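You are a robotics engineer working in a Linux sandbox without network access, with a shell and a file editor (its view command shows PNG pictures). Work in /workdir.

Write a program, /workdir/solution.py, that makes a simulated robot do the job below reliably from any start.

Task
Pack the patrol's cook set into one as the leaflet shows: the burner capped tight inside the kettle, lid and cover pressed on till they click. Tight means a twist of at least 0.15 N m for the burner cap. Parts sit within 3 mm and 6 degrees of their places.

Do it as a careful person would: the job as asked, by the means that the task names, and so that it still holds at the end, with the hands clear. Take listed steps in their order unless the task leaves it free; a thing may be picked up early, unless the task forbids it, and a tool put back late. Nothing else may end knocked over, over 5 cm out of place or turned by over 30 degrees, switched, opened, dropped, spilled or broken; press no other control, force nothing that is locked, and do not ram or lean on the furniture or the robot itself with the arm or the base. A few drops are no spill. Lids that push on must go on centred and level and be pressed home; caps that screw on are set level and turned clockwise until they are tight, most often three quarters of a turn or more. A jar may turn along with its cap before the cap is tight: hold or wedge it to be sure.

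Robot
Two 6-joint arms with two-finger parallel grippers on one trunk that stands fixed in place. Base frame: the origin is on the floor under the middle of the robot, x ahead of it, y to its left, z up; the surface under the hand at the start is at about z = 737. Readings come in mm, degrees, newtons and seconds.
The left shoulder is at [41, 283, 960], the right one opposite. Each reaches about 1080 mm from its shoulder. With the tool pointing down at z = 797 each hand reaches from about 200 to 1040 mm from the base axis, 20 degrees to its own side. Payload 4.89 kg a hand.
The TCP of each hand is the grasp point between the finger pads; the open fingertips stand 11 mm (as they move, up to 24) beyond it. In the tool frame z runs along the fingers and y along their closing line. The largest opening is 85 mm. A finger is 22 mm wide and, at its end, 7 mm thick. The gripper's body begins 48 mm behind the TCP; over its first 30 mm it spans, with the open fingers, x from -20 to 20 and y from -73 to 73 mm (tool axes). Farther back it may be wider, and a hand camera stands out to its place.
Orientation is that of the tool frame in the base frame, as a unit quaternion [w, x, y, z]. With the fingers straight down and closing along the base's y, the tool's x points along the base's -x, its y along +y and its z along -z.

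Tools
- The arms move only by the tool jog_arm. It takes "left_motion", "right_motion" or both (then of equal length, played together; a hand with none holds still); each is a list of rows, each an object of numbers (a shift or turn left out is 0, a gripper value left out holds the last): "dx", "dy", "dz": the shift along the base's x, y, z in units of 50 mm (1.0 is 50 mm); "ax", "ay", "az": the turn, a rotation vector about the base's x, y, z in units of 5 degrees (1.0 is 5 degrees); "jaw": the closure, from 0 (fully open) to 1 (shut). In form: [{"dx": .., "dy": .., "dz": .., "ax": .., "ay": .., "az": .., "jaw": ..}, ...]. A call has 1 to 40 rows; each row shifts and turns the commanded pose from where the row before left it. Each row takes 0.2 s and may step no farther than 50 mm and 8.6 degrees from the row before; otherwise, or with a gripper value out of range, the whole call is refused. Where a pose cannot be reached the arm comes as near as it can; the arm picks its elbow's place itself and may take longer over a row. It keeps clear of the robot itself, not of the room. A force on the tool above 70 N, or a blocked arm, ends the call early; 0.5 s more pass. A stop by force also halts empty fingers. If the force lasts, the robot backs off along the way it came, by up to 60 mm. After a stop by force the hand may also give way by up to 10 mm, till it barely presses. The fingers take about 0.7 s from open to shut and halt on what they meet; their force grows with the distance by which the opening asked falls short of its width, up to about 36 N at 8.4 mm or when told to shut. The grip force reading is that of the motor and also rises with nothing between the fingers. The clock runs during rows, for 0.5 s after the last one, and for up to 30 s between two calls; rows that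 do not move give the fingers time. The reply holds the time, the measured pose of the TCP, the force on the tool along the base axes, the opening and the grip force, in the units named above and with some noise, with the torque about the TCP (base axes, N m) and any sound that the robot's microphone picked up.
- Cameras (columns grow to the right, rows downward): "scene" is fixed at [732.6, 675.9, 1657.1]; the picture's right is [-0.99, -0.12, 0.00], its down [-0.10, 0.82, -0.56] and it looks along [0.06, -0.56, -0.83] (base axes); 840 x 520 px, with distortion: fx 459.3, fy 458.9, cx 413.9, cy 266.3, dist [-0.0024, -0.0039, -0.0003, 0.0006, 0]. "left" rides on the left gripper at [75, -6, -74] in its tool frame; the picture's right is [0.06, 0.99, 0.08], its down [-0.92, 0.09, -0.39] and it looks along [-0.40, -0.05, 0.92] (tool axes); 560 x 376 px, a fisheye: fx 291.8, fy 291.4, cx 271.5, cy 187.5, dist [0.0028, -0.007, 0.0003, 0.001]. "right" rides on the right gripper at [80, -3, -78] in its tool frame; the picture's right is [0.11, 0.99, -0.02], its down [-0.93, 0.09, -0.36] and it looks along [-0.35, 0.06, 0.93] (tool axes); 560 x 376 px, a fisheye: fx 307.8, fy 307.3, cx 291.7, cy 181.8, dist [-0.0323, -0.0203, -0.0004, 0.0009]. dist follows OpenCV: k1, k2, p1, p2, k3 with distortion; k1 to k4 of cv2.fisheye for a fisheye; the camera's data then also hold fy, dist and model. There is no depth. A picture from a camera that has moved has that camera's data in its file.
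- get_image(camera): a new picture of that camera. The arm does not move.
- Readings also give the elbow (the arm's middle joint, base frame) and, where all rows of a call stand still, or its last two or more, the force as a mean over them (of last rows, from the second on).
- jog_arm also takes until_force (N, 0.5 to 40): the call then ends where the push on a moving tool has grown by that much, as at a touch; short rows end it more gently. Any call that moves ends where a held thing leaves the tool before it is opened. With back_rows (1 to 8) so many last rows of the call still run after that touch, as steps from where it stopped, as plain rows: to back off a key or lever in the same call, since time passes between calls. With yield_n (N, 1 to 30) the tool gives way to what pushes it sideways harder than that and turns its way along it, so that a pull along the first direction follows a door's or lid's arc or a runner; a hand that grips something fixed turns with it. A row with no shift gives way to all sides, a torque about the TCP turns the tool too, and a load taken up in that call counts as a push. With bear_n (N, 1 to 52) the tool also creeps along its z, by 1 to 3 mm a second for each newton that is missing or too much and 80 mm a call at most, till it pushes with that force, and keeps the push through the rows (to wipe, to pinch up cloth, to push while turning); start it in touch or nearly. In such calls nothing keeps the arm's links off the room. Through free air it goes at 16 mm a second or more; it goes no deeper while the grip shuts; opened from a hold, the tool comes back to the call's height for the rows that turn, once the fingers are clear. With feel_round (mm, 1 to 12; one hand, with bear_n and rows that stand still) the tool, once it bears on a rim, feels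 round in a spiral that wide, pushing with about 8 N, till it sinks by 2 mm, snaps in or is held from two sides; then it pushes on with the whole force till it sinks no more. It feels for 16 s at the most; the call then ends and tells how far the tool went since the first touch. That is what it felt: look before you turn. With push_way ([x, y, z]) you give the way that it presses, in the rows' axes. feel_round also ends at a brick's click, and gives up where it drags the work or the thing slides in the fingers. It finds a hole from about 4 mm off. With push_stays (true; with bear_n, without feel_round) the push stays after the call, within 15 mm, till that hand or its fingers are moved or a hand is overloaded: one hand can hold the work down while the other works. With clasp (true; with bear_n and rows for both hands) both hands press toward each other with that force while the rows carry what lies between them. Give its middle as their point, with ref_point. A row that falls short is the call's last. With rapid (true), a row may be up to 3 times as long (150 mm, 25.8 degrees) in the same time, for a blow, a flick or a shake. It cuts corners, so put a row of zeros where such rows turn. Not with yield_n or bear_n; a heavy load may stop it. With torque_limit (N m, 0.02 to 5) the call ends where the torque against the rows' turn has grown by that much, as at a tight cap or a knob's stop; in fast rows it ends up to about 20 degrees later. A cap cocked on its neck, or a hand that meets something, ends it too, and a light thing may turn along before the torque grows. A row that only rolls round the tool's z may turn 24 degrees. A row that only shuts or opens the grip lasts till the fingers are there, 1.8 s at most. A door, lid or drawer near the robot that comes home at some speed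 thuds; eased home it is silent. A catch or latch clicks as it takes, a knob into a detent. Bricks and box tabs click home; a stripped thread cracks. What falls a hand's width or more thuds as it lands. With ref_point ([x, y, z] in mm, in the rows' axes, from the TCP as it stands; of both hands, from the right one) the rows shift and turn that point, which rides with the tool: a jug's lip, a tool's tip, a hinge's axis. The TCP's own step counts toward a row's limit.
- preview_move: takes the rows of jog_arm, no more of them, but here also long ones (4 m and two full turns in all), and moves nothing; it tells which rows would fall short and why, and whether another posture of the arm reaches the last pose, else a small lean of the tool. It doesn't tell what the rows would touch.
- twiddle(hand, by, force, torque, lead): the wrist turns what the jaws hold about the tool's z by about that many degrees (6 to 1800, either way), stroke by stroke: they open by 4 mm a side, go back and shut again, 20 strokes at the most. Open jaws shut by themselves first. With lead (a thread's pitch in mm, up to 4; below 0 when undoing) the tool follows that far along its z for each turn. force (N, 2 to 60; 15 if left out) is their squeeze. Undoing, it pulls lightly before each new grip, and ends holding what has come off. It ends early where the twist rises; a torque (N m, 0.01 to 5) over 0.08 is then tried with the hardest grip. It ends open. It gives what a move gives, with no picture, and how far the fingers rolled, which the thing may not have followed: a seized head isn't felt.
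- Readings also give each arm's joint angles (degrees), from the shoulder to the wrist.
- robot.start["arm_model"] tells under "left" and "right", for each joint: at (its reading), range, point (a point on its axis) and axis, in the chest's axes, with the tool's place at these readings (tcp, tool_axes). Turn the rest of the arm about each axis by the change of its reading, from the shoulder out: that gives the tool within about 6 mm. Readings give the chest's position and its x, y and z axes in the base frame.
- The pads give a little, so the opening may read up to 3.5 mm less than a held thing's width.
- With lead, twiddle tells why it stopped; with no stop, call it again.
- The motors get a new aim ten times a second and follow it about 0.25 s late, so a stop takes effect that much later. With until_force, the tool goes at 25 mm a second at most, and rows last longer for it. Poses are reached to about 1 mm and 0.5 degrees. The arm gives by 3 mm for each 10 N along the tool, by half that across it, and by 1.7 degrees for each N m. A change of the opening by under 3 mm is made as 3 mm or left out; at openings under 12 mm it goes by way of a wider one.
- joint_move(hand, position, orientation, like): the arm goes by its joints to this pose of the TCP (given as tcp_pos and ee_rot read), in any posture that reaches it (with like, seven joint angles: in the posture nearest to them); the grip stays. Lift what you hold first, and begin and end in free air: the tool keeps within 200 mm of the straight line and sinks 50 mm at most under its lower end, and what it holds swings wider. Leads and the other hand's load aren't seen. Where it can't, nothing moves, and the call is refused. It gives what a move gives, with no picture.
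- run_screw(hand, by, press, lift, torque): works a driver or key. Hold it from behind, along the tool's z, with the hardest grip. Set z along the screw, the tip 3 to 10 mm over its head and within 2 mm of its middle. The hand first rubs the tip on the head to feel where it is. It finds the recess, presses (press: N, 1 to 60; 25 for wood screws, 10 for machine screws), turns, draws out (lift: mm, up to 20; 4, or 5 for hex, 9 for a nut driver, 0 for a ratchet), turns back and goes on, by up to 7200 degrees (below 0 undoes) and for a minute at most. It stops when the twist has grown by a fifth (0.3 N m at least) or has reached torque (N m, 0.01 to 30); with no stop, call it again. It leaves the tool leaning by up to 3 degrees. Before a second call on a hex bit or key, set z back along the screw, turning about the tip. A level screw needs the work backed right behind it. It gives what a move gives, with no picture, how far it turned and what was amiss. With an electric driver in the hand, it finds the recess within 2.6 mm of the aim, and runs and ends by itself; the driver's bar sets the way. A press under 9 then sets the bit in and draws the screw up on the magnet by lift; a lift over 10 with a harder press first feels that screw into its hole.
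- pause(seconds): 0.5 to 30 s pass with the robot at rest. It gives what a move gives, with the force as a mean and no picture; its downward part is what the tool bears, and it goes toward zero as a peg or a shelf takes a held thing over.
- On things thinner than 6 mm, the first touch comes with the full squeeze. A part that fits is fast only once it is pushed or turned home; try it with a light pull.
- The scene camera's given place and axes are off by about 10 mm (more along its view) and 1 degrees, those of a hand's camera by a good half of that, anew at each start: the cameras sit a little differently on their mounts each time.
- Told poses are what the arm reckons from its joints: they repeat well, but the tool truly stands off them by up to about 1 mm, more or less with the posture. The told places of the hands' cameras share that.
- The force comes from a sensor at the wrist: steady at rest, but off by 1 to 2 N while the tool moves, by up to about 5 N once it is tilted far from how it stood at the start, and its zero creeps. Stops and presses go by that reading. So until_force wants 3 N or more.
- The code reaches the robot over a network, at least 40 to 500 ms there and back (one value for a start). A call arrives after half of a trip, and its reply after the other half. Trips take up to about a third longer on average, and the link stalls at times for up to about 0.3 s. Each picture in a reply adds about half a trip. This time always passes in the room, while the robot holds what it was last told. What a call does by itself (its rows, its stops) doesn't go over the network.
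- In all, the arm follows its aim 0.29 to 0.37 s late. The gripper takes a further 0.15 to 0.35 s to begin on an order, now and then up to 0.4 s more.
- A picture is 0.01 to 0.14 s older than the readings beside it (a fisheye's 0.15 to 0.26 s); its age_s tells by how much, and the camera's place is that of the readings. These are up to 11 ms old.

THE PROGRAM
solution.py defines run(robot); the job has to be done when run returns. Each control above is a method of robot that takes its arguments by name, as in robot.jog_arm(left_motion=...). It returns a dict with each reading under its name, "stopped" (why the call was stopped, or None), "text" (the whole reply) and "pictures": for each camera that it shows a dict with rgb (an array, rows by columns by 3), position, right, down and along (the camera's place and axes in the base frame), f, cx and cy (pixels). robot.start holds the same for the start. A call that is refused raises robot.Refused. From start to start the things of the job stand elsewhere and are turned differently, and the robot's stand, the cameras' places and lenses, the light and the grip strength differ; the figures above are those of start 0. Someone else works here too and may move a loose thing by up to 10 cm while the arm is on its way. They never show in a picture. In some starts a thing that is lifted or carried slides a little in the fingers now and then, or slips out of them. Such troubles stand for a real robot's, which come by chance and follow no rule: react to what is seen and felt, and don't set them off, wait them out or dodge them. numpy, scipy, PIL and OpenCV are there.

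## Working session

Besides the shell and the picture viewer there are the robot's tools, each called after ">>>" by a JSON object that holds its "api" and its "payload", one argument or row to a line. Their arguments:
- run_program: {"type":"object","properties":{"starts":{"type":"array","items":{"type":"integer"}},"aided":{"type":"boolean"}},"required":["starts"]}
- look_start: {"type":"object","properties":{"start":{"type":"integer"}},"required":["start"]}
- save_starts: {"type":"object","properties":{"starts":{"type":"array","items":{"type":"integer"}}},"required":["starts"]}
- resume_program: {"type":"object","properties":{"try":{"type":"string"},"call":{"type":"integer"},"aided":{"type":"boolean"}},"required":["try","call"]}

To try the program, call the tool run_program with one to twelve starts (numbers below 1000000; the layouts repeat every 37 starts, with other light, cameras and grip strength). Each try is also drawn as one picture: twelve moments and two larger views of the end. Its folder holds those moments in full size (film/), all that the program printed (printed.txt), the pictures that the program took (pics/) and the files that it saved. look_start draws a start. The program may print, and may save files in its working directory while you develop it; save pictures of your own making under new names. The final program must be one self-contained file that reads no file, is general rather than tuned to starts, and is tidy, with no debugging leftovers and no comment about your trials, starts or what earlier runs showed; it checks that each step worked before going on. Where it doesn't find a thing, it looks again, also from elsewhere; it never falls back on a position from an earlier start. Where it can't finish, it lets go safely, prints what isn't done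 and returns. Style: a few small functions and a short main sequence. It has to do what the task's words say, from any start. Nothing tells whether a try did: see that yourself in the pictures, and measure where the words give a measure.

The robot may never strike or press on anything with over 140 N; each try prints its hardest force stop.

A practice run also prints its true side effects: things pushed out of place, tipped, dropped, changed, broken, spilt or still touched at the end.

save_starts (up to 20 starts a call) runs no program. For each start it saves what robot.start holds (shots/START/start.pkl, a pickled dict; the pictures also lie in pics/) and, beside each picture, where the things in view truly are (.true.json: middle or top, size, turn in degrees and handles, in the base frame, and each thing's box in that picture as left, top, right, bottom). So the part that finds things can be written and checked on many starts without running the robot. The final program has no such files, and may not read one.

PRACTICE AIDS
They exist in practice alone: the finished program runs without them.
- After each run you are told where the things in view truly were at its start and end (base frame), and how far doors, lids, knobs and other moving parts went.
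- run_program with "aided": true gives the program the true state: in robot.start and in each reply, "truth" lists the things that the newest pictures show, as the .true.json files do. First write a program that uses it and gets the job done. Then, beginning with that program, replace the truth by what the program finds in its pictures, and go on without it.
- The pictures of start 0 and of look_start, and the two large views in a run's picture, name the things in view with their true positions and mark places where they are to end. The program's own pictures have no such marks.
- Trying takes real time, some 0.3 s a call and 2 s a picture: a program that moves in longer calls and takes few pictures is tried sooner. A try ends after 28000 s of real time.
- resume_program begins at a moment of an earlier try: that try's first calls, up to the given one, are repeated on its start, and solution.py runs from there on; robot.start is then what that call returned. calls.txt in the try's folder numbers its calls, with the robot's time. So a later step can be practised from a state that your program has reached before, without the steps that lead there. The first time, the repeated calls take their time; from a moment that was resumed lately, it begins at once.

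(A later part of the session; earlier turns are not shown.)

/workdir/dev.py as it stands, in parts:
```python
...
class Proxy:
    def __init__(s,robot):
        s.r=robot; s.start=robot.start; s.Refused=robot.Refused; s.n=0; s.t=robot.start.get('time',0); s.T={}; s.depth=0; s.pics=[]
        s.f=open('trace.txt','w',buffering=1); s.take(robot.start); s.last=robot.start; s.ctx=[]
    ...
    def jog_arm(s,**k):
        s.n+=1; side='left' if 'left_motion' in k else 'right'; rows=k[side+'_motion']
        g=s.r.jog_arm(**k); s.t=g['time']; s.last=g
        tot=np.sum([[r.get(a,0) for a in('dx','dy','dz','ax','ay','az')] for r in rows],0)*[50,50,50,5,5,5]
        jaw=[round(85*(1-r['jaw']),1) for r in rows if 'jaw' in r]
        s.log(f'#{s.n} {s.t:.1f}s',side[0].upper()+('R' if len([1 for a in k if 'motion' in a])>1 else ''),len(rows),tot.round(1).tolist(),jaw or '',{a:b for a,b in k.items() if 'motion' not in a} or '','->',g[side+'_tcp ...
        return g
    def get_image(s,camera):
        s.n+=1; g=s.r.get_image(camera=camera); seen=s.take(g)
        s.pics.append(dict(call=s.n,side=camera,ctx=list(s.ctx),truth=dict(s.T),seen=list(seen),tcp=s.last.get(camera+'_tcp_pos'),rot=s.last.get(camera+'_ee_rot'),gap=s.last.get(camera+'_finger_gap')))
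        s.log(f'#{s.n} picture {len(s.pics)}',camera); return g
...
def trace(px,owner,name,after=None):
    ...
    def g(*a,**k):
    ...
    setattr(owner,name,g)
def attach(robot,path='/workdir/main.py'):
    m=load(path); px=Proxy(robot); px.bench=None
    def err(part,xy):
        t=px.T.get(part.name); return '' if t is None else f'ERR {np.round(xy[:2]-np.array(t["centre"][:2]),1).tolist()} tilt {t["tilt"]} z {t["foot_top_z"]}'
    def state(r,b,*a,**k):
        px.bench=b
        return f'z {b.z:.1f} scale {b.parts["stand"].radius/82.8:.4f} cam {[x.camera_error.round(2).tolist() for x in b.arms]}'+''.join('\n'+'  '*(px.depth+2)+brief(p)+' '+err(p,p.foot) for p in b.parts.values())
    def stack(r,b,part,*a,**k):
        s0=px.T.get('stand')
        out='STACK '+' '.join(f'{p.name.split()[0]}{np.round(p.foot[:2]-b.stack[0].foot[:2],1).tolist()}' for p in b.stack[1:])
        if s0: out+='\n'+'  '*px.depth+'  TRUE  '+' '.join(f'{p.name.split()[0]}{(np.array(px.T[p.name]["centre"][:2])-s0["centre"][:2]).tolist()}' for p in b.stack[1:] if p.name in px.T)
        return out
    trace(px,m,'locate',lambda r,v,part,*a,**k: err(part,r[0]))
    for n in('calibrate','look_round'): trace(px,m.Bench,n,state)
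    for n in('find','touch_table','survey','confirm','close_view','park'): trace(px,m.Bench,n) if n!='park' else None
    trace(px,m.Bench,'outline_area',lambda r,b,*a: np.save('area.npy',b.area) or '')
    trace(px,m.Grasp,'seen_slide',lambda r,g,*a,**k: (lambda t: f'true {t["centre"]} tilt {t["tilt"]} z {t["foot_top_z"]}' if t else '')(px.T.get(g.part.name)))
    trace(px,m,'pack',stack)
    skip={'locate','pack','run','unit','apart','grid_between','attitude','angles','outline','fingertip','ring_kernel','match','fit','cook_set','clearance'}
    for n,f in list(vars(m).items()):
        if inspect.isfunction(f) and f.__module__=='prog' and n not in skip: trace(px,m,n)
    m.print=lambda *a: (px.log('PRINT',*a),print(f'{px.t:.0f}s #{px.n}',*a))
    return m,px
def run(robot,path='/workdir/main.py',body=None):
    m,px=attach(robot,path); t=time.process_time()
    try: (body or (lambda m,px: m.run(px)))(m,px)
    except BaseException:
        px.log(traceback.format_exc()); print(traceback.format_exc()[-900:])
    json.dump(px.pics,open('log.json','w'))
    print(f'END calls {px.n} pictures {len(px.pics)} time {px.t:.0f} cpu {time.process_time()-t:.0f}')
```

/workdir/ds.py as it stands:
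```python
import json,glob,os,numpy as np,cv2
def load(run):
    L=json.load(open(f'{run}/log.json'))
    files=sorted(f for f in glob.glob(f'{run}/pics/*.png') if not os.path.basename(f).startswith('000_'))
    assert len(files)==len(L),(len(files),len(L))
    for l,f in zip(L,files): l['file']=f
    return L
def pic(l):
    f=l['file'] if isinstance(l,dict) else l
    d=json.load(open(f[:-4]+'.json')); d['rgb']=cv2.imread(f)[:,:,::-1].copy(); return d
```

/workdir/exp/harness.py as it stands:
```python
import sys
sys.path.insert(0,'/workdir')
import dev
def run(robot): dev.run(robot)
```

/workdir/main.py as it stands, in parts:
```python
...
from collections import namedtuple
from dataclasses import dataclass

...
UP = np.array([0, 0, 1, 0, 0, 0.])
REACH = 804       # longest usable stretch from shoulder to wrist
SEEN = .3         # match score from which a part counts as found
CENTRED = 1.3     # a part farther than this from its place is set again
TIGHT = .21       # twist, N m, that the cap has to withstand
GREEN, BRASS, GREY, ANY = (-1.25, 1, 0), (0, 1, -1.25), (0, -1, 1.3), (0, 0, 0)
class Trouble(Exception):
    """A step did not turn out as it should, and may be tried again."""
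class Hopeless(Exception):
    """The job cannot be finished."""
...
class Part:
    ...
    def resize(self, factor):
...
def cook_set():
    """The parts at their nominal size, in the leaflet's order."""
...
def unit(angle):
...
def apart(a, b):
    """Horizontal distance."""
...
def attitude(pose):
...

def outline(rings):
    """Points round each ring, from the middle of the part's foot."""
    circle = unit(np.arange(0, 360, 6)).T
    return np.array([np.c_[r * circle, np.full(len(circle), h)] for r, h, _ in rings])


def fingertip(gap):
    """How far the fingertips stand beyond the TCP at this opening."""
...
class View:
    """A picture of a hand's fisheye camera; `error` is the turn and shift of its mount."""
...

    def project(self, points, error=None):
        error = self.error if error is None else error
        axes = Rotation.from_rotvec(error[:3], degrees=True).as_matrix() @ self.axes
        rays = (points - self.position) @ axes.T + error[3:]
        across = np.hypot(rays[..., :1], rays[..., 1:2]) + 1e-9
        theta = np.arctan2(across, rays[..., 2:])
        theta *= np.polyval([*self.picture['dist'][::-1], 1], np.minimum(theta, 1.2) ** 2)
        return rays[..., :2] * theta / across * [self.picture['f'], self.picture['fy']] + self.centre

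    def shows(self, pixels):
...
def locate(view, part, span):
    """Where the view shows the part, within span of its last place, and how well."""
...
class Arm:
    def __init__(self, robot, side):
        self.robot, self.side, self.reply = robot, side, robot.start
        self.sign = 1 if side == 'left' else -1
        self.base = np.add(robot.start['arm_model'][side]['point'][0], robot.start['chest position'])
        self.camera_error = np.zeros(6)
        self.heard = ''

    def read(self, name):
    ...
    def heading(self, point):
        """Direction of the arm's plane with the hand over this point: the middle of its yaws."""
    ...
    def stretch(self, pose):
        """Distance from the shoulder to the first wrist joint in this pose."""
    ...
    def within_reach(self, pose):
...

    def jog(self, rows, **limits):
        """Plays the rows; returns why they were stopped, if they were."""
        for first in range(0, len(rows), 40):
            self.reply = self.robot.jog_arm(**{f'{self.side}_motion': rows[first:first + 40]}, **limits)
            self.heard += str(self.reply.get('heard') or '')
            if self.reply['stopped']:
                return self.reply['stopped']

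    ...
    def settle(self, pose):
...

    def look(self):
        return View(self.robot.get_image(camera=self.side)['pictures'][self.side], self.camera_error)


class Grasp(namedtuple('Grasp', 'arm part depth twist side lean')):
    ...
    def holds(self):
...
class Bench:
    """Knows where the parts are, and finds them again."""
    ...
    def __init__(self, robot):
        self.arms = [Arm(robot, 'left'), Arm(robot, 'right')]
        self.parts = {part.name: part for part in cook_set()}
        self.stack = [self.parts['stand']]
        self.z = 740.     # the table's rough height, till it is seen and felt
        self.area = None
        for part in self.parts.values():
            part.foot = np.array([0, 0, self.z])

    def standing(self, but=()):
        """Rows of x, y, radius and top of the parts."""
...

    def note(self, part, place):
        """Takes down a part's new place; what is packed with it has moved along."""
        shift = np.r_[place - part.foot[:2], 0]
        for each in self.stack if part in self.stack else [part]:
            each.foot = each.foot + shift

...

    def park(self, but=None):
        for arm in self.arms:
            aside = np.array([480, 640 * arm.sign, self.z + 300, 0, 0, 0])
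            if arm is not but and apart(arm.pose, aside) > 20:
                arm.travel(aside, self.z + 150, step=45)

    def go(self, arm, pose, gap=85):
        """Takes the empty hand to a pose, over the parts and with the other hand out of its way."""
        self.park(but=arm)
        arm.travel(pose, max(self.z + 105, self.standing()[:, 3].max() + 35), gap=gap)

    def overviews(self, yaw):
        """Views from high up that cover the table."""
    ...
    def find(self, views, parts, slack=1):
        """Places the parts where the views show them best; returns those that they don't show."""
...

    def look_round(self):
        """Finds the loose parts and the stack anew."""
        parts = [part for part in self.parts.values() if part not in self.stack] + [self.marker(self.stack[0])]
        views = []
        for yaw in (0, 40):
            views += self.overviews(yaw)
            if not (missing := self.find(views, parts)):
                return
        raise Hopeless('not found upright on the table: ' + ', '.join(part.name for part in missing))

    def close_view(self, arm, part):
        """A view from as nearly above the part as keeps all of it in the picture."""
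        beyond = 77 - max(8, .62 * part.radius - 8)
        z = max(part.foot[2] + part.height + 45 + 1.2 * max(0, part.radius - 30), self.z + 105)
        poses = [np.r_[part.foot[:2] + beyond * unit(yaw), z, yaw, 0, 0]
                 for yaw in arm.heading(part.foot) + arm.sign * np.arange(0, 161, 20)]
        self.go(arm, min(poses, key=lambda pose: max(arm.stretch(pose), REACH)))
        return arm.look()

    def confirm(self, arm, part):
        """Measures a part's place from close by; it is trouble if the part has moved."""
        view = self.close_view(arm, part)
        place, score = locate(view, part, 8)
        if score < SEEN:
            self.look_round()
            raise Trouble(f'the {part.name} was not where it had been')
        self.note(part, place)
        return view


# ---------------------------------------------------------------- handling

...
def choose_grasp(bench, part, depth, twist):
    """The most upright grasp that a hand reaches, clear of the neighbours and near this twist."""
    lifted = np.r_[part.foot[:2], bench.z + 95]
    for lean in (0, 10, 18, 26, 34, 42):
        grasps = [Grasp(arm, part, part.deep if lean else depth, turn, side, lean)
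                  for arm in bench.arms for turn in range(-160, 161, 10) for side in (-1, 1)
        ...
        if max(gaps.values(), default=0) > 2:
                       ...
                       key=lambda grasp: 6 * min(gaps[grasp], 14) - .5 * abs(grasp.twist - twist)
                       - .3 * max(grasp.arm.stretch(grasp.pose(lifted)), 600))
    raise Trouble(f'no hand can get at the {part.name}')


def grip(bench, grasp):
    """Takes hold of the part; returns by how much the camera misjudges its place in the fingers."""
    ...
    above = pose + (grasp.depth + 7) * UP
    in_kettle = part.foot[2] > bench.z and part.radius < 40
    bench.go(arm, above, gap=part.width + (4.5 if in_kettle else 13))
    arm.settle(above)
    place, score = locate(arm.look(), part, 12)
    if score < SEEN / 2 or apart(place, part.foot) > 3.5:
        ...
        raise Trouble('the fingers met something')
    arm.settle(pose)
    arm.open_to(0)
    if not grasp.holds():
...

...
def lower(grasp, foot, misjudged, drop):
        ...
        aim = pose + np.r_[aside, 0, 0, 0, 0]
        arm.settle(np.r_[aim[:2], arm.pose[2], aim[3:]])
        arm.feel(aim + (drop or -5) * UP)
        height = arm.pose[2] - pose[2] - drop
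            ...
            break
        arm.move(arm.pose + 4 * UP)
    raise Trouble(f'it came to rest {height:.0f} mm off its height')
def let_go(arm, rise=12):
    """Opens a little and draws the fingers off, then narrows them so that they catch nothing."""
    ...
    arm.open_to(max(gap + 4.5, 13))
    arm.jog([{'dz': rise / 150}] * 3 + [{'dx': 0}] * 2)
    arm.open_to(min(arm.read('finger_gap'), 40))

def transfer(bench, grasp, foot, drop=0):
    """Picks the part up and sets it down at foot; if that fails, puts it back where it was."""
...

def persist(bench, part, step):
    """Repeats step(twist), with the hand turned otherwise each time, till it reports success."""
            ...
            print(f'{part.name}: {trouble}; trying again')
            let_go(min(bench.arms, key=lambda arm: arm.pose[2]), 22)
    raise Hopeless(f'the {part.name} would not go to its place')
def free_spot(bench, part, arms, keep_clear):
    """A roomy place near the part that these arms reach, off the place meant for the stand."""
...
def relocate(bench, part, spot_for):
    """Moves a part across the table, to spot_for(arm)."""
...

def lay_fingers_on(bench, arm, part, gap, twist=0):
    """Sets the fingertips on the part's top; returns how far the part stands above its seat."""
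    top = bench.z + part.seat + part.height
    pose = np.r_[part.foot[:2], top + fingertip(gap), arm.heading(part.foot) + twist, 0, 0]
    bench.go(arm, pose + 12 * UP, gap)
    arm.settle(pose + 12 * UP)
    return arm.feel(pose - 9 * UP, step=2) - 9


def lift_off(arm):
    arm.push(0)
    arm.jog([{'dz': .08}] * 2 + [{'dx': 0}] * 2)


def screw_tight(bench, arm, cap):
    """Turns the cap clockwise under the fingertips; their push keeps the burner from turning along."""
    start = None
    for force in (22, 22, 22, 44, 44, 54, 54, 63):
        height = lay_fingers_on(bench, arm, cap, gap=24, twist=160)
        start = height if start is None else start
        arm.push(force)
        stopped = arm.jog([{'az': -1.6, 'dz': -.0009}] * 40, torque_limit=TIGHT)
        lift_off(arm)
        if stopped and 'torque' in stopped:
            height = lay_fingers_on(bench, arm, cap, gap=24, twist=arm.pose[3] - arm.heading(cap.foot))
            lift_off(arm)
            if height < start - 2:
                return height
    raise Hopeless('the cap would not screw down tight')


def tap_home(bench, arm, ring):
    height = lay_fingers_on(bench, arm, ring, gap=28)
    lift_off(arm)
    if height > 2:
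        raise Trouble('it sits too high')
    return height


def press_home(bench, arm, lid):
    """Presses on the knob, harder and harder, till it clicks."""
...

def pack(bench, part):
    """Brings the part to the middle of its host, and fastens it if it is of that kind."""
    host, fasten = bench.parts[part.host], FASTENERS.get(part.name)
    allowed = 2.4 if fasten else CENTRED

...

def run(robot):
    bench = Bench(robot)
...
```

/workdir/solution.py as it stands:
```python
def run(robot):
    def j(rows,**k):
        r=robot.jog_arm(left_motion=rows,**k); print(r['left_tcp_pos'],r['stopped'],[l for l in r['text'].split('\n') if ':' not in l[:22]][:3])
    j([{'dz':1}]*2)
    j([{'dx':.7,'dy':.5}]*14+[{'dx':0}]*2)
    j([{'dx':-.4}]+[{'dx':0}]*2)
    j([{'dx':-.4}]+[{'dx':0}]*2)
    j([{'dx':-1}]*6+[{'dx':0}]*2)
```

```bash
cd /workdir && cp exp/harness.py solution.py && python3 - <<'E'
s=open('main.py').read()
def sub(a,b,new):
    global s
    i=s.index(a); j=s.index(b,i); s=s[:i]+new+s[j:]
def rep(a,b):
    global s
    assert s.count(a)==1,(a,s.count(a)); s=s.replace(a,b)

rep("""        self.camera_error = np.zeros(6)
        self.heard = ''
""","""        self.aim = self.pose   # the commanded pose, from which the next rows start
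        self.heard = ''
        camera, to_tool = robot.start['pictures'][side], attitude(self.aim).inv()
        self.camera_place = to_tool.apply(camera['position'] - self.aim[:3])
        self.sight_behind = np.degrees(camera['cy'] / camera['fy'] + np.arcsin(to_tool.apply(camera['along'])[0]))
        self.camera_error = np.zeros(6)
""")
sub("    def jog(self, rows, **limits):","    def look(self):",'''    def play(self, poses, step=40, gap=None, rest=2, **limits):
        """Goes through the poses, setting the opening on the way; returns why it stopped, if it did."""
        way = [self.aim]
        for start, end in zip([self.aim, *poses], poses):
            count = int(max(np.linalg.norm((end - start)[:3]) / step, abs(end - start)[3:].sum() / min(step, 8))) + 1
            way += [self.within_reach(pose) for pose in np.linspace(start, end, count + 1)[1:]]
        rows = [row_between(a, b) for a, b in zip(way, way[1:])] + [{'dx': 0} for _ in range(rest)]
        if gap is not None:
            rows[0]['jaw'] = float(max(1 - gap / 85, 0))
        for first in range(0, len(rows), 40):
            self.reply = self.robot.jog_arm(**{f'{self.side}_motion': rows[first:first + 40]}, **limits)
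            self.heard += str(self.reply.get('heard') or '')
            if self.reply['stopped'] or 'out of reach' in self.reply['text']:
                self.aim = self.pose
                return self.reply['stopped'] or 'out of reach'
        miss = self.pose - way[-1]
        self.aim = way[-1] + (.25 * miss if poses and abs(miss).max() < 1.5 else 0)

    def move(self, *poses, **options):
        if stopped := self.play(poses, **options):
            raise Trouble(stopped)

    def travel(self, pose, height, **options):
        """Goes to the pose, crossing over at this height at least."""
        here = self.aim
        self.move(here + UP * max(height - here[2], 0), pose + UP * max(height - pose[2], 0), pose, **options)

    def feel(self, pose, step=2.5):
        """Goes slowly toward the pose till it touches; returns the height that was left."""
        self.play([pose], step, rest=0, until_force=3.5)
        return self.pose[2] - pose[2]

    def push(self, force):
        """Changes the downward push to this force, making up for the way the arm gives."""
        give = np.r_[.083 * unit(self.heading(self.aim)), .58, 0, 0, 0]
        self.play([self.aim - give * (force - self.read('ft_force')[2])], step=4)

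    def open_to(self, gap):
        self.play([], gap=gap, rest=4)

''')
rep("def outline(rings):",'''def row_between(start, end):
    turn = (attitude(end) * attitude(start).inv()).as_rotvec(degrees=True)
    return dict(zip(('dx', 'dy', 'dz', 'ax', 'ay', 'az'), np.r_[(end - start)[:3] / 50, turn / 5].tolist()))


def outline(rings):''')
sub("    def close_view(self, arm, part):","# ---------------------------------------------------------------- handling",'''    def close_view(self, arm, part):
        """A view from straight above the part, with the hand leaning so that all of it shows."""
        top = part.foot[2] + part.height
        z = max(top + 2.6 * part.radius, self.standing()[:, 3].max() + 115)
        lean = max(np.degrees(np.arctan2(part.radius + 14, z - top)) - arm.sight_behind, 0)
        turns = [[yaw, lean, 0] for yaw in arm.heading(part.foot) + arm.sign * np.arange(0, 161, 20)]
        poses = [np.r_[[*part.foot[:2], z] - attitude(turn).apply(arm.camera_place), turn] for turn in turns]
        self.go(arm, min(poses, key=lambda pose: max(arm.stretch(pose), REACH)))
        return arm.look()

    def confirm(self, arm, part):
        """Measures a part's place from close by; it is trouble if the part has moved."""
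        place, score = locate(self.close_view(arm, part), part, 8)
        if score < (SEEN / 2 if self.holds(part) else SEEN):
            self.look_round()
            raise Trouble(f'the {part.name} was not where it had been')
        self.note(part, place)


''')
sub("    def note(self, part, place):","    def park(self",'''    def holds(self, part):
        """Whether the part has been set into the stand."""
        return part.foot[2] > self.z + 1

    def note(self, part, place):
        """Takes down a part's new place; what is packed in it has moved along."""
        shift = np.r_[place - part.foot[:2], 0]
        first = 0 if part is self.marker(self.stack[0]) else self.stack.index(part) if part in self.stack else 99
        for each in self.stack[first:] or [part]:
            each.foot = each.foot + shift

    def marker(self, part):
        """What shows a part's place: once it holds billies, the stand is seen by the innermost."""
        return self.stack[:4][-1] if part is self.stack[0] else part

''')
rep("""        views = []
        for yaw in (0, 40):""","""        for part in parts[:-1]:
            part.foot[2] = self.z
        views = []
        for yaw in (0, 40):""")
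rep("""    in_kettle = part.foot[2] > bench.z and part.radius < 40
    bench.go(arm, above, gap=part.width + (4.5 if in_kettle else 13))
    arm.settle(above)
""","""    bench.go(arm, above, gap=max(part.width + (4.5 if bench.holds(part) else 13), 13))
""")
rep("    arm.settle(pose)\n","")
rep("        arm.settle(np.r_[aim[:2], arm.pose[2], aim[3:]])\n","        arm.move(np.r_[aim[:2], arm.aim[2], aim[3:]])\n")
rep("arm.move(arm.pose + 4 * UP)","arm.move(arm.aim + 5 * UP)")
rep("    arm.jog([{'dz': rise / 150}] * 3 + [{'dx': 0}] * 2)\n","    arm.play([arm.aim + rise * UP], step=4)\n")
rep("def persist(bench, part, step):",'''def nudge(bench, grasp, place):
    """Lifts a packed part a little and sets it down at this place."""
    arm, part = grasp.arm, grasp.part
    grip(bench, grasp)
    there = arm.aim + np.r_[place - part.foot[:2], 0, 0, 0, 0]
    arm.move(arm.aim + 2 * UP, there + 2 * UP, step=2)
    arm.feel(there - 4 * UP, step=1.5)
    let_go(arm, grasp.depth + 3)
    bench.note(part, place)


def persist(bench, part, step):''')
sub("def lay_fingers_on(","def run(robot):",'''def lay_fingers_on(bench, arm, part, gap, twist=0):
    """Sets the fingertips on the part's top; returns how far the part stands above its seat."""
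    bench.confirm(arm, part)
    top = bench.z + part.seat + part.height
    pose = np.r_[part.foot[:2], top + fingertip(gap), arm.heading(part.foot) + twist, 0, 0]
    bench.go(arm, pose + 12 * UP, gap)
    height = arm.feel(pose - 9 * UP, step=2) - 9
    part.foot[2] = bench.z + part.seat + height
    return height


def lift_off(arm):
    arm.push(0)
    arm.play([arm.aim + 8 * UP], step=4)


def screw_tight(bench, arm, cap):
    """Turns the cap clockwise under the fingertips; their push keeps the burner from turning along."""
    def resists(force, torque, angle, step):
        heights.append(lay_fingers_on(bench, arm, cap, gap=24, twist=angle / 2))
        arm.push(force)
        stopped = arm.play([arm.aim - [0, 0, angle / 180, angle, 0, 0]], step, rest=0, torque_limit=torque)
        lift_off(arm)
        return 'torque' in str(stopped)

    heights = []
    for force in (48, 48, 56, 63):
        any(resists(22, .07, 319, 8) for _ in range(3))
        if resists(force, TIGHT, 79, 4) and heights[-1] < heights[0] - 2:
            return
    raise Hopeless('the cap would not screw down tight')


def tap_home(bench, arm, ring):
    height = lay_fingers_on(bench, arm, ring, gap=28)
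    lift_off(arm)
    if height > 2:
        raise Trouble('it sits too high')


def press_home(bench, arm, lid):
    """Presses on the knob, harder and harder, till it clicks."""
    lay_fingers_on(bench, arm, lid, gap=0)
    for force in range(10, 61, 5):
        arm.push(force)
        if any('snap' in each.heard or 'click' in each.heard for each in bench.arms):
            return lift_off(arm)
    lift_off(arm)
    raise Trouble('it did not click')


FASTENERS = {'cap': screw_tight, 'simmer ring': tap_home, 'lid': press_home, 'cover': press_home}


def pack(bench, part):
    """Brings the part to the middle of its host, and fastens it if it is of that kind."""
    host = bench.parts[part.host]

    def step(twist):
        grasp = choose_grasp(bench, part, part.depth, twist)
        if grasp.lean:
            relocate(bench, part, lambda arm: free_spot(bench, part, [arm], host.foot))
            return False
        if not bench.holds(part):
            bench.confirm(grasp.arm, bench.marker(host))
        bench.confirm(grasp.arm, part)
        transfer(bench, grasp, np.r_[host.foot[:2], bench.z + part.seat], part.drop)
        FASTENERS.get(part.name, Bench.confirm)(bench, grasp.arm, part)
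        return True

    for arm in bench.arms:
        arm.heard = ''
    persist(bench, part, step)
    for below in bench.stack:
        below.rings, below.tint = below.rims, ANY
    bench.stack.append(part)


def centre(bench, part, on):
    """Checks that a packed part sits in the middle of another one, and shifts it if it doesn't."""
    allowances = iter(np.linspace(CENTRED, 2.8, 10))

    def step(twist):
        grasp = choose_grasp(bench, part, part.depth, twist)
        bench.confirm(grasp.arm, part)
        if apart(part.foot, on.foot) < next(allowances):
            return True
        nudge(bench, grasp, on.foot[:2])

    persist(bench, part, step)


''')
rep("""            pack(bench, part)
""","""            pack(bench, part)
            for name in LOOSE.get(part.name, [part.name]):
                centre(bench, bench.parts[name], bench.parts['stand'])
""")
rep("def pack(bench, part):","""LOOSE = {'flame ring': [], 'cap': ['kettle', 'cap'], 'simmer ring': [], 'cover': []}


def pack(bench, part):""")
open('main.py','w').write(s)
E
python3 -c "import main"
```

```text
(no output)
```

```bash
cd /workdir && cat > t_stand.py <<'E'
import pickle,collections,sys
from ds import *
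from main import *
np.set_printoptions(precision=2,suppress=True,linewidth=200)
cal=pickle.load(open('cal1.pkl','rb')); E=collections.defaultdict(list)
for st in (0,2,3,5,7,11):
    L=load(f'runs/013_start{st}'); done=set()
    for l in L[24:]:
        k,n=l['tag'].split()
        if k not in('stack',) or l['tag'] in done or n=='cover': continue
        if (st,l['tag']) in((5,'stack simmer'),(7,'stack simmer')): break
        done.add(l['tag']); fix,sc,z=cal[st,l['side']]; P=pic(l); v=View(P,np.r_[np.degrees(fix[:3]/300),fix[3:]])
        im=v.image
        for mode in ('rg','rg.8','norm'):
            c={'rg':im[...,0]-im[...,1],'rg.8':im[...,0]-.85*im[...,1],'norm':100*(im[...,0]-im[...,1])/(im[...,0]+im[...,1]+20)}[mode]
            v.image=np.dstack([c]*3)
            p=cook_set()[0]; p.rings=[(82.6,47.2,1)]; p.tint=ANY; p.resize(sc); p.foot=np.r_[l['truth']['stand']['centre'][:2],z]
            x,s=locate(v,p,8); E[mode,st].append([*(x-p.foot[:2]),s])
for k in sorted(E): e=np.array(E[k]); print(k,e.mean(0),e.std(0),np.hypot(*e[:,:2].T).round(1),e[:,2].min())
E
python3 t_stand.py
```

```text
('norm', 0) [ 0.44 -0.2   0.38] [0.28 0.13 0.03] [0.7 0.6 0.7 0.3 0.6 0.7 0.3 0.6 0.5] 0.3517191885655921
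('norm', 2) [0.99 0.09 0.47] [0.23 0.2  0.01] [1.1 1.1 0.6 1.1 1.1] 0.4520931935703808
('norm', 3) [0.93 0.43 0.52] [0.48 0.24 0.03] [0.8 0.6 0.4 1.4 1.4 1.3 0.3 1.6 1.6] 0.4845038569022801
('norm', 5) [0.35 0.36 0.48] [0.32 0.2  0.02] [0.6 0.7 0.3 0.7 0.8 0.8 0.4] 0.44833270689764765
('norm', 7) [0.26 0.01 0.38] [0.13 0.12 0.05] [0.3 0.3 0.2 0.3 0.4 0.5 0.1] 0.328619827742204
('norm', 11) [0.77 0.14 0.5 ] [0.17 0.22 0.03] [1.  0.9 0.8 0.8 0.7 0.9 0.5 0.9 0.8] 0.4614596559634445
('rg', 0) [ 0.08 -0.16  0.46] [0.07 0.15 0.03] [0.4 0.2 0.2 0.1 0.2 0.4 0.3 0.1 0.1] 0.42604122938876965
('rg', 2) [0.45 0.07 0.62] [0.19 0.11 0.02] [0.6 0.6 0.1 0.6 0.5] 0.6085465122123263
('rg', 3) [0.47 0.25 0.62] [0.27 0.38 0.03] [0.3 0.3 0.4 0.9 0.8 0.8 0.1 1.1 1. ] 0.5876411095232085
('rg', 5) [-0.04  0.34  0.55] [0.12 0.14 0.03] [0.3 0.4 0.3 0.4 0.5 0.5 0.3] 0.5137724746441491
('rg', 7) [0.09 0.09 0.46] [0.12 0.19 0.07] [0.1 0.  0.1 0.1 0.2 0.4 0.5] 0.4163146784819654
('rg', 11) [0.47 0.22 0.63] [0.12 0.32 0.03] [0.6 0.6 0.5 0.6 0.5 0.7 0.7 0.6 0.6] 0.6047857214413299
('rg.8', 0) [ 0.02 -0.12  0.49] [0.1  0.16 0.03] [0.4 0.2 0.1 0.1 0.2 0.4 0.2 0.2 0.1] 0.46112232957347216
('rg.8', 2) [0.75 0.12 0.58] [0.24 0.15 0.03] [0.9 0.9 0.3 0.9 0.8] 0.5362615327646392
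('rg.8', 3) [0.45 0.24 0.56] [0.26 0.34 0.05] [0.3 0.4 0.4 0.9 0.5 0.4 0.2 1.1 1. ] 0.4977057914459839
('rg.8', 5) [-0.01  0.33  0.5 ] [0.12 0.15 0.03] [0.3 0.4 0.3 0.4 0.5 0.6 0.2] 0.4588788173860026
('rg.8', 7) [0.   0.08 0.47] [0.09 0.14 0.06] [0.2 0.  0.1 0.1 0.1 0.3 0.3] 0.4058049461922155
('rg.8', 11) [0.62 0.2  0.59] [0.15 0.23 0.05] [0.8 0.8 0.7 0.7 0.6 0.8 0.4 0.7 0.7] 0.539704560579861
```

```bash
cd /workdir && cat > ed.py <<'E'
class Ed:
    def __init__(s,f='/workdir/main.py'): s.f=f; s.s=open(f).read()
    def sub(s,a,b,new):
        i=s.s.index(a); j=s.s.index(b,i); s.s=s.s[:i]+new+s.s[j:]
    def rep(s,a,b):
        assert s.s.count(a)==1,(a,s.s.count(a)); s.s=s.s.replace(a,b)
    def save(s): open(s.f,'w').write(s.s)
E
python3 - <<'E'
from ed import Ed
e=Ed();sub,rep=e.sub,e.rep
rep("from dataclasses import dataclass","from copy import copy\nfrom dataclasses import dataclass")
rep("    def project(self, points, error=None):",'''    def redness(self):
        """The same view, with red less green in place of the colours: grey edges vanish in it."""
        view = copy(self)
        view.image = np.dstack([self.image[..., 0] - self.image[..., 1]] * 3)
        return view

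    def project(self, points, error=None):''')
sub("    def note(self, part, place):","    def park(self",'''    def note(self, part, place):
        """Takes down a part's new place; what is packed in it has moved along."""
        shift = np.r_[place - part.foot[:2], 0]
        for each in self.stack[self.stack.index(part):] if part in self.stack else [part]:
            each.foot = each.foot + shift

''')
sub("    def look_round(self):","    def close_view(",'''    def look_round(self):
        """Finds the loose parts anew, and the stand by the innermost billy that it holds."""
        loose, pot = [part for part in self.parts.values() if part not in self.stack], copy(self.stack[:4][-1])
        for part in loose:
            part.foot[2] = self.z
        views = []
        for yaw in (0, 40):
            views += self.overviews(yaw)
            if not (missing := self.find(views, loose + [pot])):
                return self.note(self.stack[0], pot.foot[:2])
        raise Hopeless('not found upright on the table: ' + ', '.join(part.name for part in missing))

''')
rep("""        place, score = locate(self.close_view(arm, part), part, 8)
""","""        view = self.close_view(arm, part)
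        place, score = locate(view.redness() if part in self.stack[:-1][:1] else view, part, 8)
""")
rep("""        if not bench.holds(part):
            bench.confirm(grasp.arm, bench.marker(host))""","""        if not bench.holds(part):
            bench.confirm(grasp.arm, host)""")
rep("""    bench.stack.append(part)
""","""    bench.stack[0].rings = [(*bench.stack[0].rings[0][:2], 1)]
    bench.stack.append(part)
""")
rep("""        bench.confirm(grasp.arm, part)
        if apart(part.foot, on.foot)""","""        bench.confirm(grasp.arm, on)
        bench.confirm(grasp.arm, part)
        if apart(part.foot, on.foot)""")
rep("""                       - .3 * max(grasp.arm.stretch(grasp.pose(lifted)), 600))""","""                       - .3 * max(grasp.arm.stretch(grasp.pose(lifted)), 600)
                       - 200 * (bench.holds(part) and grasp.arm is not bench.working))""")
rep("""        self.park(but=arm)
""","""        self.park(but=arm)
        self.working = arm
""")
rep("""        self.parts = {part.name""","""        self.working = self.arms[0]
        self.parts = {part.name""")
e.s=e.s.replace("let_go(min(bench.arms, key=lambda arm: arm.pose[2]), 22)","let_go(bench.working, 22)")
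e.save()
e=Ed('/workdir/dev.py')
e.rep("    trace(px,m,'pack',stack)\n    skip={'locate','pack',","    trace(px,m,'pack',stack); trace(px,m,'centre',stack)\n    skip={'locate','pack','centre','row_between',")
e.rep("    m.print=","    for k,f in getattr(m,'FASTENERS',{}).items(): m.FASTENERS[k]=getattr(m,f.__name__)\n    m.print=")
e.rep("gap=s.last.get(camera+'_finger_gap')))","gap=s.last.get(camera+'_finger_gap'),cal=s.bench and dict(z=s.bench.z,scale=s.bench.parts['stand'].radius/82.8,err=s.bench.arms[camera=='right'].camera_error.tolist(),feet={n:p.foot.tolist() for n,p in s.bench.parts.items()})))")
e.rep("""        tot=np.sum(""","""        s.moves.append(dict(call=s.n,side=side,rows=[[r.get(a,0) for a in('dx','dy','dz','ax','ay','az')] for r in rows],tcp=g[side+'_tcp_pos'],rot=g[side+'_ee_rot'],gap=g[side+'_finger_gap'],stopped=g['stopped']))
        tot=np.sum(""")
e.rep("s.pics=[]","s.pics=[]; s.moves=[]")
e.rep("    json.dump(px.pics,open('log.json','w'))","    json.dump(px.pics,open('log.json','w')); json.dump(px.moves,open('moves.json','w'))")
e.save()
E
python3 -c "import main, dev"
```

```text
(no output)
```

>>> {"api": "run_program", "payload": {
  "starts": [113,114,115,116],
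  "aided": true
}}

```text
start 113: the program ran to its end; ended at 851 s after 431 calls; force stops 0; side effects: none; picture: runs/018_start113/film.png
truly, at the start (base frame, mm): cooker stand middle [780.0, -187.0, 759.0], turned -113.0 degrees; large billy middle [749.0, -401.0, 761.0], turned -92.0 degrees; medium billy middle [573.0, -368.0, 763.0], turned 66.0 degrees; small billy middle [612.0, 16.0, 765.0], turned -91.0 degrees; camp kettle middle [661.0, -565.0, 765.0], turned -12.0 degrees; spirit burner middle [648.0, -255.0, 748.0], turned 151.0 degrees; flame ring middle [1002.0, 139.0, 744.0], turned -132.0 degrees; simmer ring middle [559.0, -230.0, 743.0], turned 158.0 degrees; burner cap middle [610.0, 175.0, 746.0], turned -37.0 degrees; camp kettle lid middle [733.0, 226.0, 747.0], turned -100.0 degrees; cooker cover middle [782.0, 39.0, 772.0], turned -88.0 degrees
truly, at the end (base frame, mm): cooker stand middle [697.0, -140.0, 759.0], turned -107.0 degrees; large billy middle [696.0, -140.0, 765.0], turned -70.0 degrees; cooker cover middle [697.0, -140.0, 814.0], turned -102.0 degrees
395s #197 burner: stopped in row 4 (right hand): the held thing left the tool; the commanded pose is now the measured one; trying again
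END calls 431 pictures 133 time 851 cpu 48

start 114: the program ran to its end; ended at 995 s after 476 calls; force stops 0; side effects: none; picture: runs/018_start114/film.png
truly, at the start (base frame, mm): cooker stand middle [790.0, 67.0, 770.0], turned 9.0 degrees; large billy middle [890.0, -166.0, 772.0], turned 96.0 degrees; medium billy middle [808.0, -398.0, 774.0], turned -14.0 degrees; small billy middle [623.0, -188.0, 776.0], turned 127.0 degrees; camp kettle middle [563.0, 193.0, 776.0], turned -83.0 degrees; spirit burner middle [584.0, 326.0, 759.0], turned -135.0 degrees; flame ring middle [618.0, 84.0, 755.0], turned 66.0 degrees; simmer ring middle [551.0, 525.0, 753.0], turned -75.0 degrees; burner cap middle [620.0, -42.0, 756.0], turned -10.0 degrees; camp kettle lid middle [684.0, 548.0, 757.0], turned 39.0 degrees; cooker cover middle [734.0, 332.0, 784.0], turned -86.0 degrees
truly, at the end (base frame, mm): cooker stand middle [750.0, 16.0, 770.0], turned 4.0 degrees; large billy middle [749.0, 15.0, 776.0], turned 111.0 degrees; cooker cover middle [750.0, 16.0, 826.0], turned -111.0 degrees
196s #74 large billy: it has moved; trying again
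253s #107 large billy: the large billy was not where it had been; trying again
END calls 476 pictures 150 time 995 cpu 73

start 115: the program ran to its end; ended at 1067 s after 516 calls; force stops 0; side effects: none; picture: runs/018_start115/film.png
truly, at the start (base frame, mm): cooker stand middle [830.0, 44.0, 757.0], turned -82.0 degrees; large billy middle [651.0, -156.0, 759.0], turned -90.0 degrees; medium billy middle [876.0, -165.0, 761.0], turned -118.0 degrees; small billy middle [861.0, 283.0, 763.0], turned -1.0 degrees; camp kettle middle [639.0, 243.0, 763.0], turned 109.0 degrees; spirit burner middle [625.0, 55.0, 745.0], turned -96.0 degrees; flame ring middle [657.0, 347.0, 741.0], turned -8.0 degrees; simmer ring middle [694.0, 460.0, 739.0], turned -73.0 degrees; burner cap middle [669.0, -32.0, 742.0], turned -157.0 degrees; camp kettle lid middle [849.0, 495.0, 744.0], turned -39.0 degrees; cooker cover middle [806.0, -478.0, 771.0], turned -112.0 degrees
truly, at the end (base frame, mm): cooker stand middle [803.0, 18.0, 757.0], turned -85.0 degrees; large billy middle [803.0, 18.0, 763.0], turned -79.0 degrees; medium billy middle [803.0, 18.0, 769.0], turned -103.0 degrees; small billy middle [804.0, 18.0, 775.0], turned -21.0 degrees; camp kettle middle [803.0, 17.0, 779.0], turned 95.0 degrees; camp kettle lid middle [803.0, 17.0, 815.0], turned -73.0 degrees; cooker cover middle [803.0, 18.0, 814.0], turned -79.0 degrees
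233s #96 medium billy: it has moved; trying again
289s #129 medium billy: the medium billy was not where it had been; trying again
545s #260 flame ring: stopped in row 13 (left hand): the held thing left the tool; the commanded pose is now the measured one; trying again
595s #292 flame ring: the flame ring was not where it had been; trying again
935s #449 cover: stopped in row 19 (right hand): the held thing left the tool; the commanded pose is now the measured one; trying again
990s #482 cover: the cover was not where it had been; trying again
END calls 516 pictures 170 time 1067 cpu 85

start 116: the program ran to its end; ended at 787 s after 367 calls; force stops 1, the hardest at 87 N; side effects: none; picture: runs/018_start116/film.png
truly, at the start (base frame, mm): cooker stand middle [893.0, 184.0, 770.0], turned -169.0 degrees; large billy middle [642.0, 226.0, 771.0], turned -88.0 degrees; medium billy middle [749.0, -134.0, 773.0], turned -167.0 degrees; small billy middle [838.0, -273.0, 775.0], turned 162.0 degrees; camp kettle middle [793.0, 364.0, 775.0], turned 95.0 degrees; spirit burner middle [501.0, 527.0, 758.0], turned -176.0 degrees; flame ring middle [733.0, 150.0, 755.0], turned -95.0 degrees; simmer ring middle [751.0, 64.0, 753.0], turned 83.0 degrees; burner cap middle [612.0, 415.0, 756.0], turned -84.0 degrees; camp kettle lid middle [718.0, 506.0, 757.0], turned -42.0 degrees; cooker cover middle [925.0, -71.0, 782.0], turned -64.0 degrees
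truly, at the end (base frame, mm): cooker stand middle [628.0, 386.0, 770.0], turned -170.0 degrees; large billy middle [627.0, 390.0, 775.0], turned -88.0 degrees; medium billy middle [627.0, 393.0, 781.0], turned -137.0 degrees; small billy middle [626.0, 396.0, 786.0], turned -154.0 degrees; camp kettle middle [625.0, 399.0, 790.0], turned 90.0 degrees; spirit burner middle [619.0, 418.0, 781.0], turned 159.0 degrees; simmer ring middle [825.0, 62.0, 753.0], turned 125.0 degrees; burner cap middle [619.0, 418.0, 799.0], turned -90.0 degrees; camp kettle lid middle [718.0, 506.0, 757.0], turned -42.0 degrees; cooker cover middle [925.0, -71.0, 782.0], turned -64.0 degrees
426s #184 kettle: the fingers met something; trying again
653s #307 cap: stopped in row 26 (left hand): the force on the tool passed its limit at 87 N (the readings are from after the stop); the commanded pose is now the measured one; trying again
761s #363 Stopped: not found upright on the table: cap. Not packed: cap, simmer ring, lid, cover.
END calls 367 pictures 117 time 786 cpu 69
```

```bash
cd /workdir && cat > tr.sh <<'E'
#!/bin/bash
# tr.sh run from to
awk -v a="#$2 " -v b="#$3 " 'index($0,a){p=1} p{print} index($0,b){exit}' runs/$1/trace.txt | sed 's/^ *//' | grep -vE '^(> close_view|< close_view|< confirm|< let_go|< carry|. lift_off)' | cut -c1-${4:-175}
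E
chmod +x tr.sh; grep -E 'TRUE' runs/018_start116/trace.txt | tail -1; ./tr.sh 018_start116 274 312
```

```text
  TRUE  large[2.0, -1.0] medium[1.0, 0.0] small[1.0, 0.0] kettle[1.0, 1.0] burner[2.0, 1.0] flame[2.0, 1.0]
#274 596.7s L 6 [0.0, 0.1, -14.4, 0.0, -0.0, 0.1]  {'until_force': 3.5} -> [679.4, 32.6, 821.6] F [-0.1, -1.7, 1.3] Tz 0.0 gap 46.0 STOP stopped in row 4 (left hand): the forc
#275 598.2s L 3 [0.0, 0.0, 5.0, 0.0, 0.0, 0.0]   -> [679.5, 32.7, 826.4] F [-0.2, -0.5, -0.1] Tz 0.0 gap 46.0  
#276 599.7s L 3 [0.5, -0.8, 0.0, 0.1, -0.0, 0.4]   -> [679.5, 32.7, 826.4] F [-0.4, -0.7, -0.4] Tz -0.01 gap 46.0  
#277 601.4s L 6 [0.1, -0.2, -14.3, 0.0, -0.0, -0.0]  {'until_force': 3.5} -> [680.1, 32.6, 821.5] F [0.5, -0.6, 1.1] Tz 0.0 gap 46.0 STOP stopped in row 4 (left hand): the for
#278 602.9s L 3 [0.0, 0.0, 5.0, 0.0, 0.0, 0.0]   -> [680.1, 32.8, 826.6] F [-0.4, -0.9, 0.6] Tz -0.01 gap 46.0  
#279 604.4s L 3 [1.1, -0.9, 0.0, 0.1, -0.0, -0.1]   -> [680.9, 31.5, 826.7] F [0.0, -1.2, 0.0] Tz -0.01 gap 46.0  
#280 606.0s L 6 [0.1, 0.1, -14.4, 0.0, -0.0, -0.0]  {'until_force': 3.5} -> [681.1, 31.5, 821.6] F [0.3, -0.4, 1.7] Tz -0.01 gap 46.0 STOP stopped in row 5 (left hand): the fo
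#281 607.5s L 3 [0.0, 0.0, 5.0, 0.0, 0.0, 0.0]   -> [681.0, 31.5, 826.6] F [0.3, -0.8, 0.6] Tz -0.02 gap 46.0  
#282 609.0s L 3 [1.6, 2.5, 0.0, 0.1, -0.0, -0.1]   -> [682.3, 33.4, 826.8] F [0.3, -0.3, 0.0] Tz 0.0 gap 46.0  
#283 610.8s L 6 [0.1, 0.2, -14.4, 0.0, -0.0, -0.0]  {'until_force': 3.5} -> [682.6, 33.3, 820.5] F [0.8, -0.6, -0.3] Tz 0.0 gap 46.0 STOP stopped in row 5 (left hand): the for
#284 612.3s L 3 [0.0, 0.0, 5.0, 0.0, 0.0, 0.0]   -> [682.7, 33.5, 826.1] F [0.0, -0.3, -0.1] Tz -0.02 gap 46.0  
#285 613.8s L 3 [-1.4, 1.8, 0.0, 0.1, -0.1, -0.1]   -> [681.5, 35.4, 826.3] F [0.3, -0.8, 0.5] Tz -0.01 gap 46.0  
#286 615.5s L 6 [-0.1, -0.1, -13.6, -0.0, 0.1, -0.0]  {'until_force': 3.5} -> [681.3, 35.3, 820.8] F [0.8, -0.8, 1.7] Tz 0.0 gap 46.0 STOP stopped in row 5 (left hand): the fo
#287 617.0s L 3 [0.0, 0.0, 5.0, 0.0, 0.0, 0.0]   -> [681.2, 35.2, 826.0] F [0.4, -0.8, 0.4] Tz -0.01 gap 46.0  
#288 618.5s L 3 [-1.9, -0.4, 0.0, -0.2, 0.3, -0.1]   -> [679.3, 35.5, 825.9] F [0.6, -0.8, -0.1] Tz 0.0 gap 46.0  
#289 620.2s L 6 [0.0, -0.2, -13.7, -0.0, 0.1, -0.0]  {'until_force': 3.5} -> [679.5, 35.5, 820.7] F [-0.2, -0.4, 1.4] Tz 0.0 gap 46.0 STOP stopped in row 5 (left hand): the fo
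#290 621.7s L 3 [0.0, 0.0, 5.0, 0.0, 0.0, 0.0]   -> [679.3, 35.4, 825.9] F [0.3, -0.7, -0.2] Tz -0.01 gap 46.0  
#291 623.2s L 3 [-1.2, -2.0, 0.0, -0.0, 0.2, -0.1]   -> [678.2, 33.6, 826.0] F [0.1, -0.8, 0.2] Tz 0.0 gap 46.0  
#292 625.0s L 6 [0.0, -0.0, -13.6, -0.0, -0.1, -0.0]  {'until_force': 3.5} -> [678.2, 33.6, 821.2] F [0.4, -1.3, 1.8] Tz 0.01 gap 46.0 STOP stopped in row 5 (left hand): the f
#293 626.5s L 3 [0.0, 0.0, 5.0, 0.0, 0.0, 0.0]   -> [678.4, 33.2, 825.4] F [-0.4, -0.7, 0.1] Tz -0.01 gap 46.0  
#294 628.0s L 3 [0.2, -1.9, 0.0, -0.0, -0.2, -0.1]   -> [677.8, 31.1, 825.6] F [-0.2, -0.2, -0.4] Tz -0.01 gap 46.0  
#295 629.6s L 6 [0.2, 0.1, -13.7, -0.0, -0.1, -0.0]  {'until_force': 3.5} -> [678.1, 31.0, 821.6] F [0.0, -1.0, 1.7] Tz 0.01 gap 46.0 STOP stopped in row 4 (left hand): the fo
#296 631.1s L 3 [0.0, 0.0, 5.0, 0.0, 0.0, 0.0]   -> [678.0, 31.3, 826.9] F [0.4, -0.8, -0.3] Tz 0.0 gap 46.0  
#297 632.6s L 3 [1.9, -0.6, 0.0, -0.1, -0.2, -0.1]   -> [680.1, 31.0, 826.8] F [-0.2, -0.8, 0.5] Tz -0.01 gap 46.0  
#298 634.4s L 6 [-0.0, -0.1, -14.5, 0.1, 0.1, -0.0]  {'until_force': 3.5} -> [680.2, 30.9, 822.1] F [0.2, -1.4, 1.5] Tz 0.01 gap 46.0 STOP stopped in row 5 (left hand): the fo
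#299 635.9s L 3 [0.0, 0.0, 5.0, 0.0, 0.0, 0.0]   -> [680.1, 31.1, 827.1] F [-0.3, -0.7, 0.0] Tz -0.01 gap 46.0  
#300 637.4s L 3 [1.6, -0.2, 0.0, 0.4, 0.3, -0.1]   -> [681.9, 30.7, 826.9] F [-0.2, -0.5, 0.0] Tz 0.0 gap 46.0  
#301 639.0s L 6 [-0.0, 0.0, -14.8, -0.0, -0.1, 0.1]  {'until_force': 3.5} -> [682.2, 30.5, 821.8] F [0.2, -0.8, 1.4] Tz 0.0 gap 46.0 STOP stopped in row 4 (left hand): the for
#302 640.5s L 3 [0.0, 0.0, 5.0, 0.0, 0.0, 0.0]   -> [682.2, 30.7, 826.9] F [0.0, -0.5, 0.0] Tz 0.0 gap 46.0  
#303 642.0s L 3 [0.7, 1.6, 0.0, -0.0, -0.2, 0.4]   -> [682.5, 32.2, 826.9] F [-0.1, -1.0, 0.2] Tz -0.01 gap 46.0  
#304 643.9s L 6 [0.1, -0.0, -14.6, 0.0, 0.1, -0.0]  {'until_force': 3.5} -> [682.3, 32.2, 819.4] F [0.4, -0.9, 1.0] Tz 0.0 gap 46.0 STOP stopped in row 6 (left hand): the forc
#305 645.3s L 3 [0.0, 0.0, 5.0, 0.0, 0.0, 0.0]   -> [682.3, 32.3, 824.2] F [0.0, -0.7, -0.7] Tz -0.01 gap 46.0  
<! lower Trouble it came to rest 2 mm off its height
#306 647.0s L 4 [0, 0, 0, 0, 0, 0] [0.0]  -> [682.2, 32.3, 824.1] F [-0.2, -0.4, -0.6] Tz -0.01 gap 46.0  
> carry(Grasp(left,<cap [611.5, 415.4, 746.6]>,7.73,0,-1,0), [611.47, 415.39, 746.6])
#307 653.2s L 26 [-70.8, 383.2, -26.7, -0.0, 0.3, 34.8]   -> [615.6, 416.1, 838.6] F [0.3, -3.2, 4.9] Tz 0.03 gap 46.0 STOP stopped in row 26 (left hand): the force on the too
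<! carry Trouble stopped in row 26 (left hand): the force on the tool passed its limit at 87 N (the readings are from after the stop); the commanded pose is now the measured o
<! transfer Trouble stopped in row 26 (left hand): the force on the tool passed its limit at 87 N (the readings are from after the stop); the commanded pose is now the measure
PRINT cap: stopped in row 26 (left hand): the force on the tool passed its limit at 87 N (the readings are from after the stop); the commanded pose is now the measured one; tr
> let_go(left, 22)
#308 655.3s L 4 [0, 0, 0, 0, 0, 0] [50.5]  -> [615.4, 415.3, 839.1] F [0.3, -0.7, 0.1] Tz 0.0 gap 50.4  
#309 657.8s L 8 [0.0, 0.0, 22.0, 0.0, 0.0, 0.0]   -> [615.0, 415.2, 861.4] F [0.3, -0.7, -0.1] Tz -0.01 gap 50.4  
#310 659.7s L 4 [0, 0, 0, 0, 0, 0] [40.0]  -> [615.0, 415.2, 861.4] F [0.6, -0.6, -0.3] Tz -0.01 gap 40.4  
> choose_grasp(<cap [611.5, 415.4, 746.6]>, 7.73, 40)
< choose_grasp Grasp(left,<cap [611.5, 415.4, 746.6]>,7.73,40,-1,0) 
> confirm(left, <burner [680.6, 32.8, 765.2]>)
#311 664.3s L 15 [128.5, -413.2, -6.9, -2.7, 5.6, -35.2] [85.0]  -> [743.4, 1.6, 854.3] F [-0.2, -0.4, 0.2] Tz 0.01 gap 84.8  
#312 picture 93 left
```

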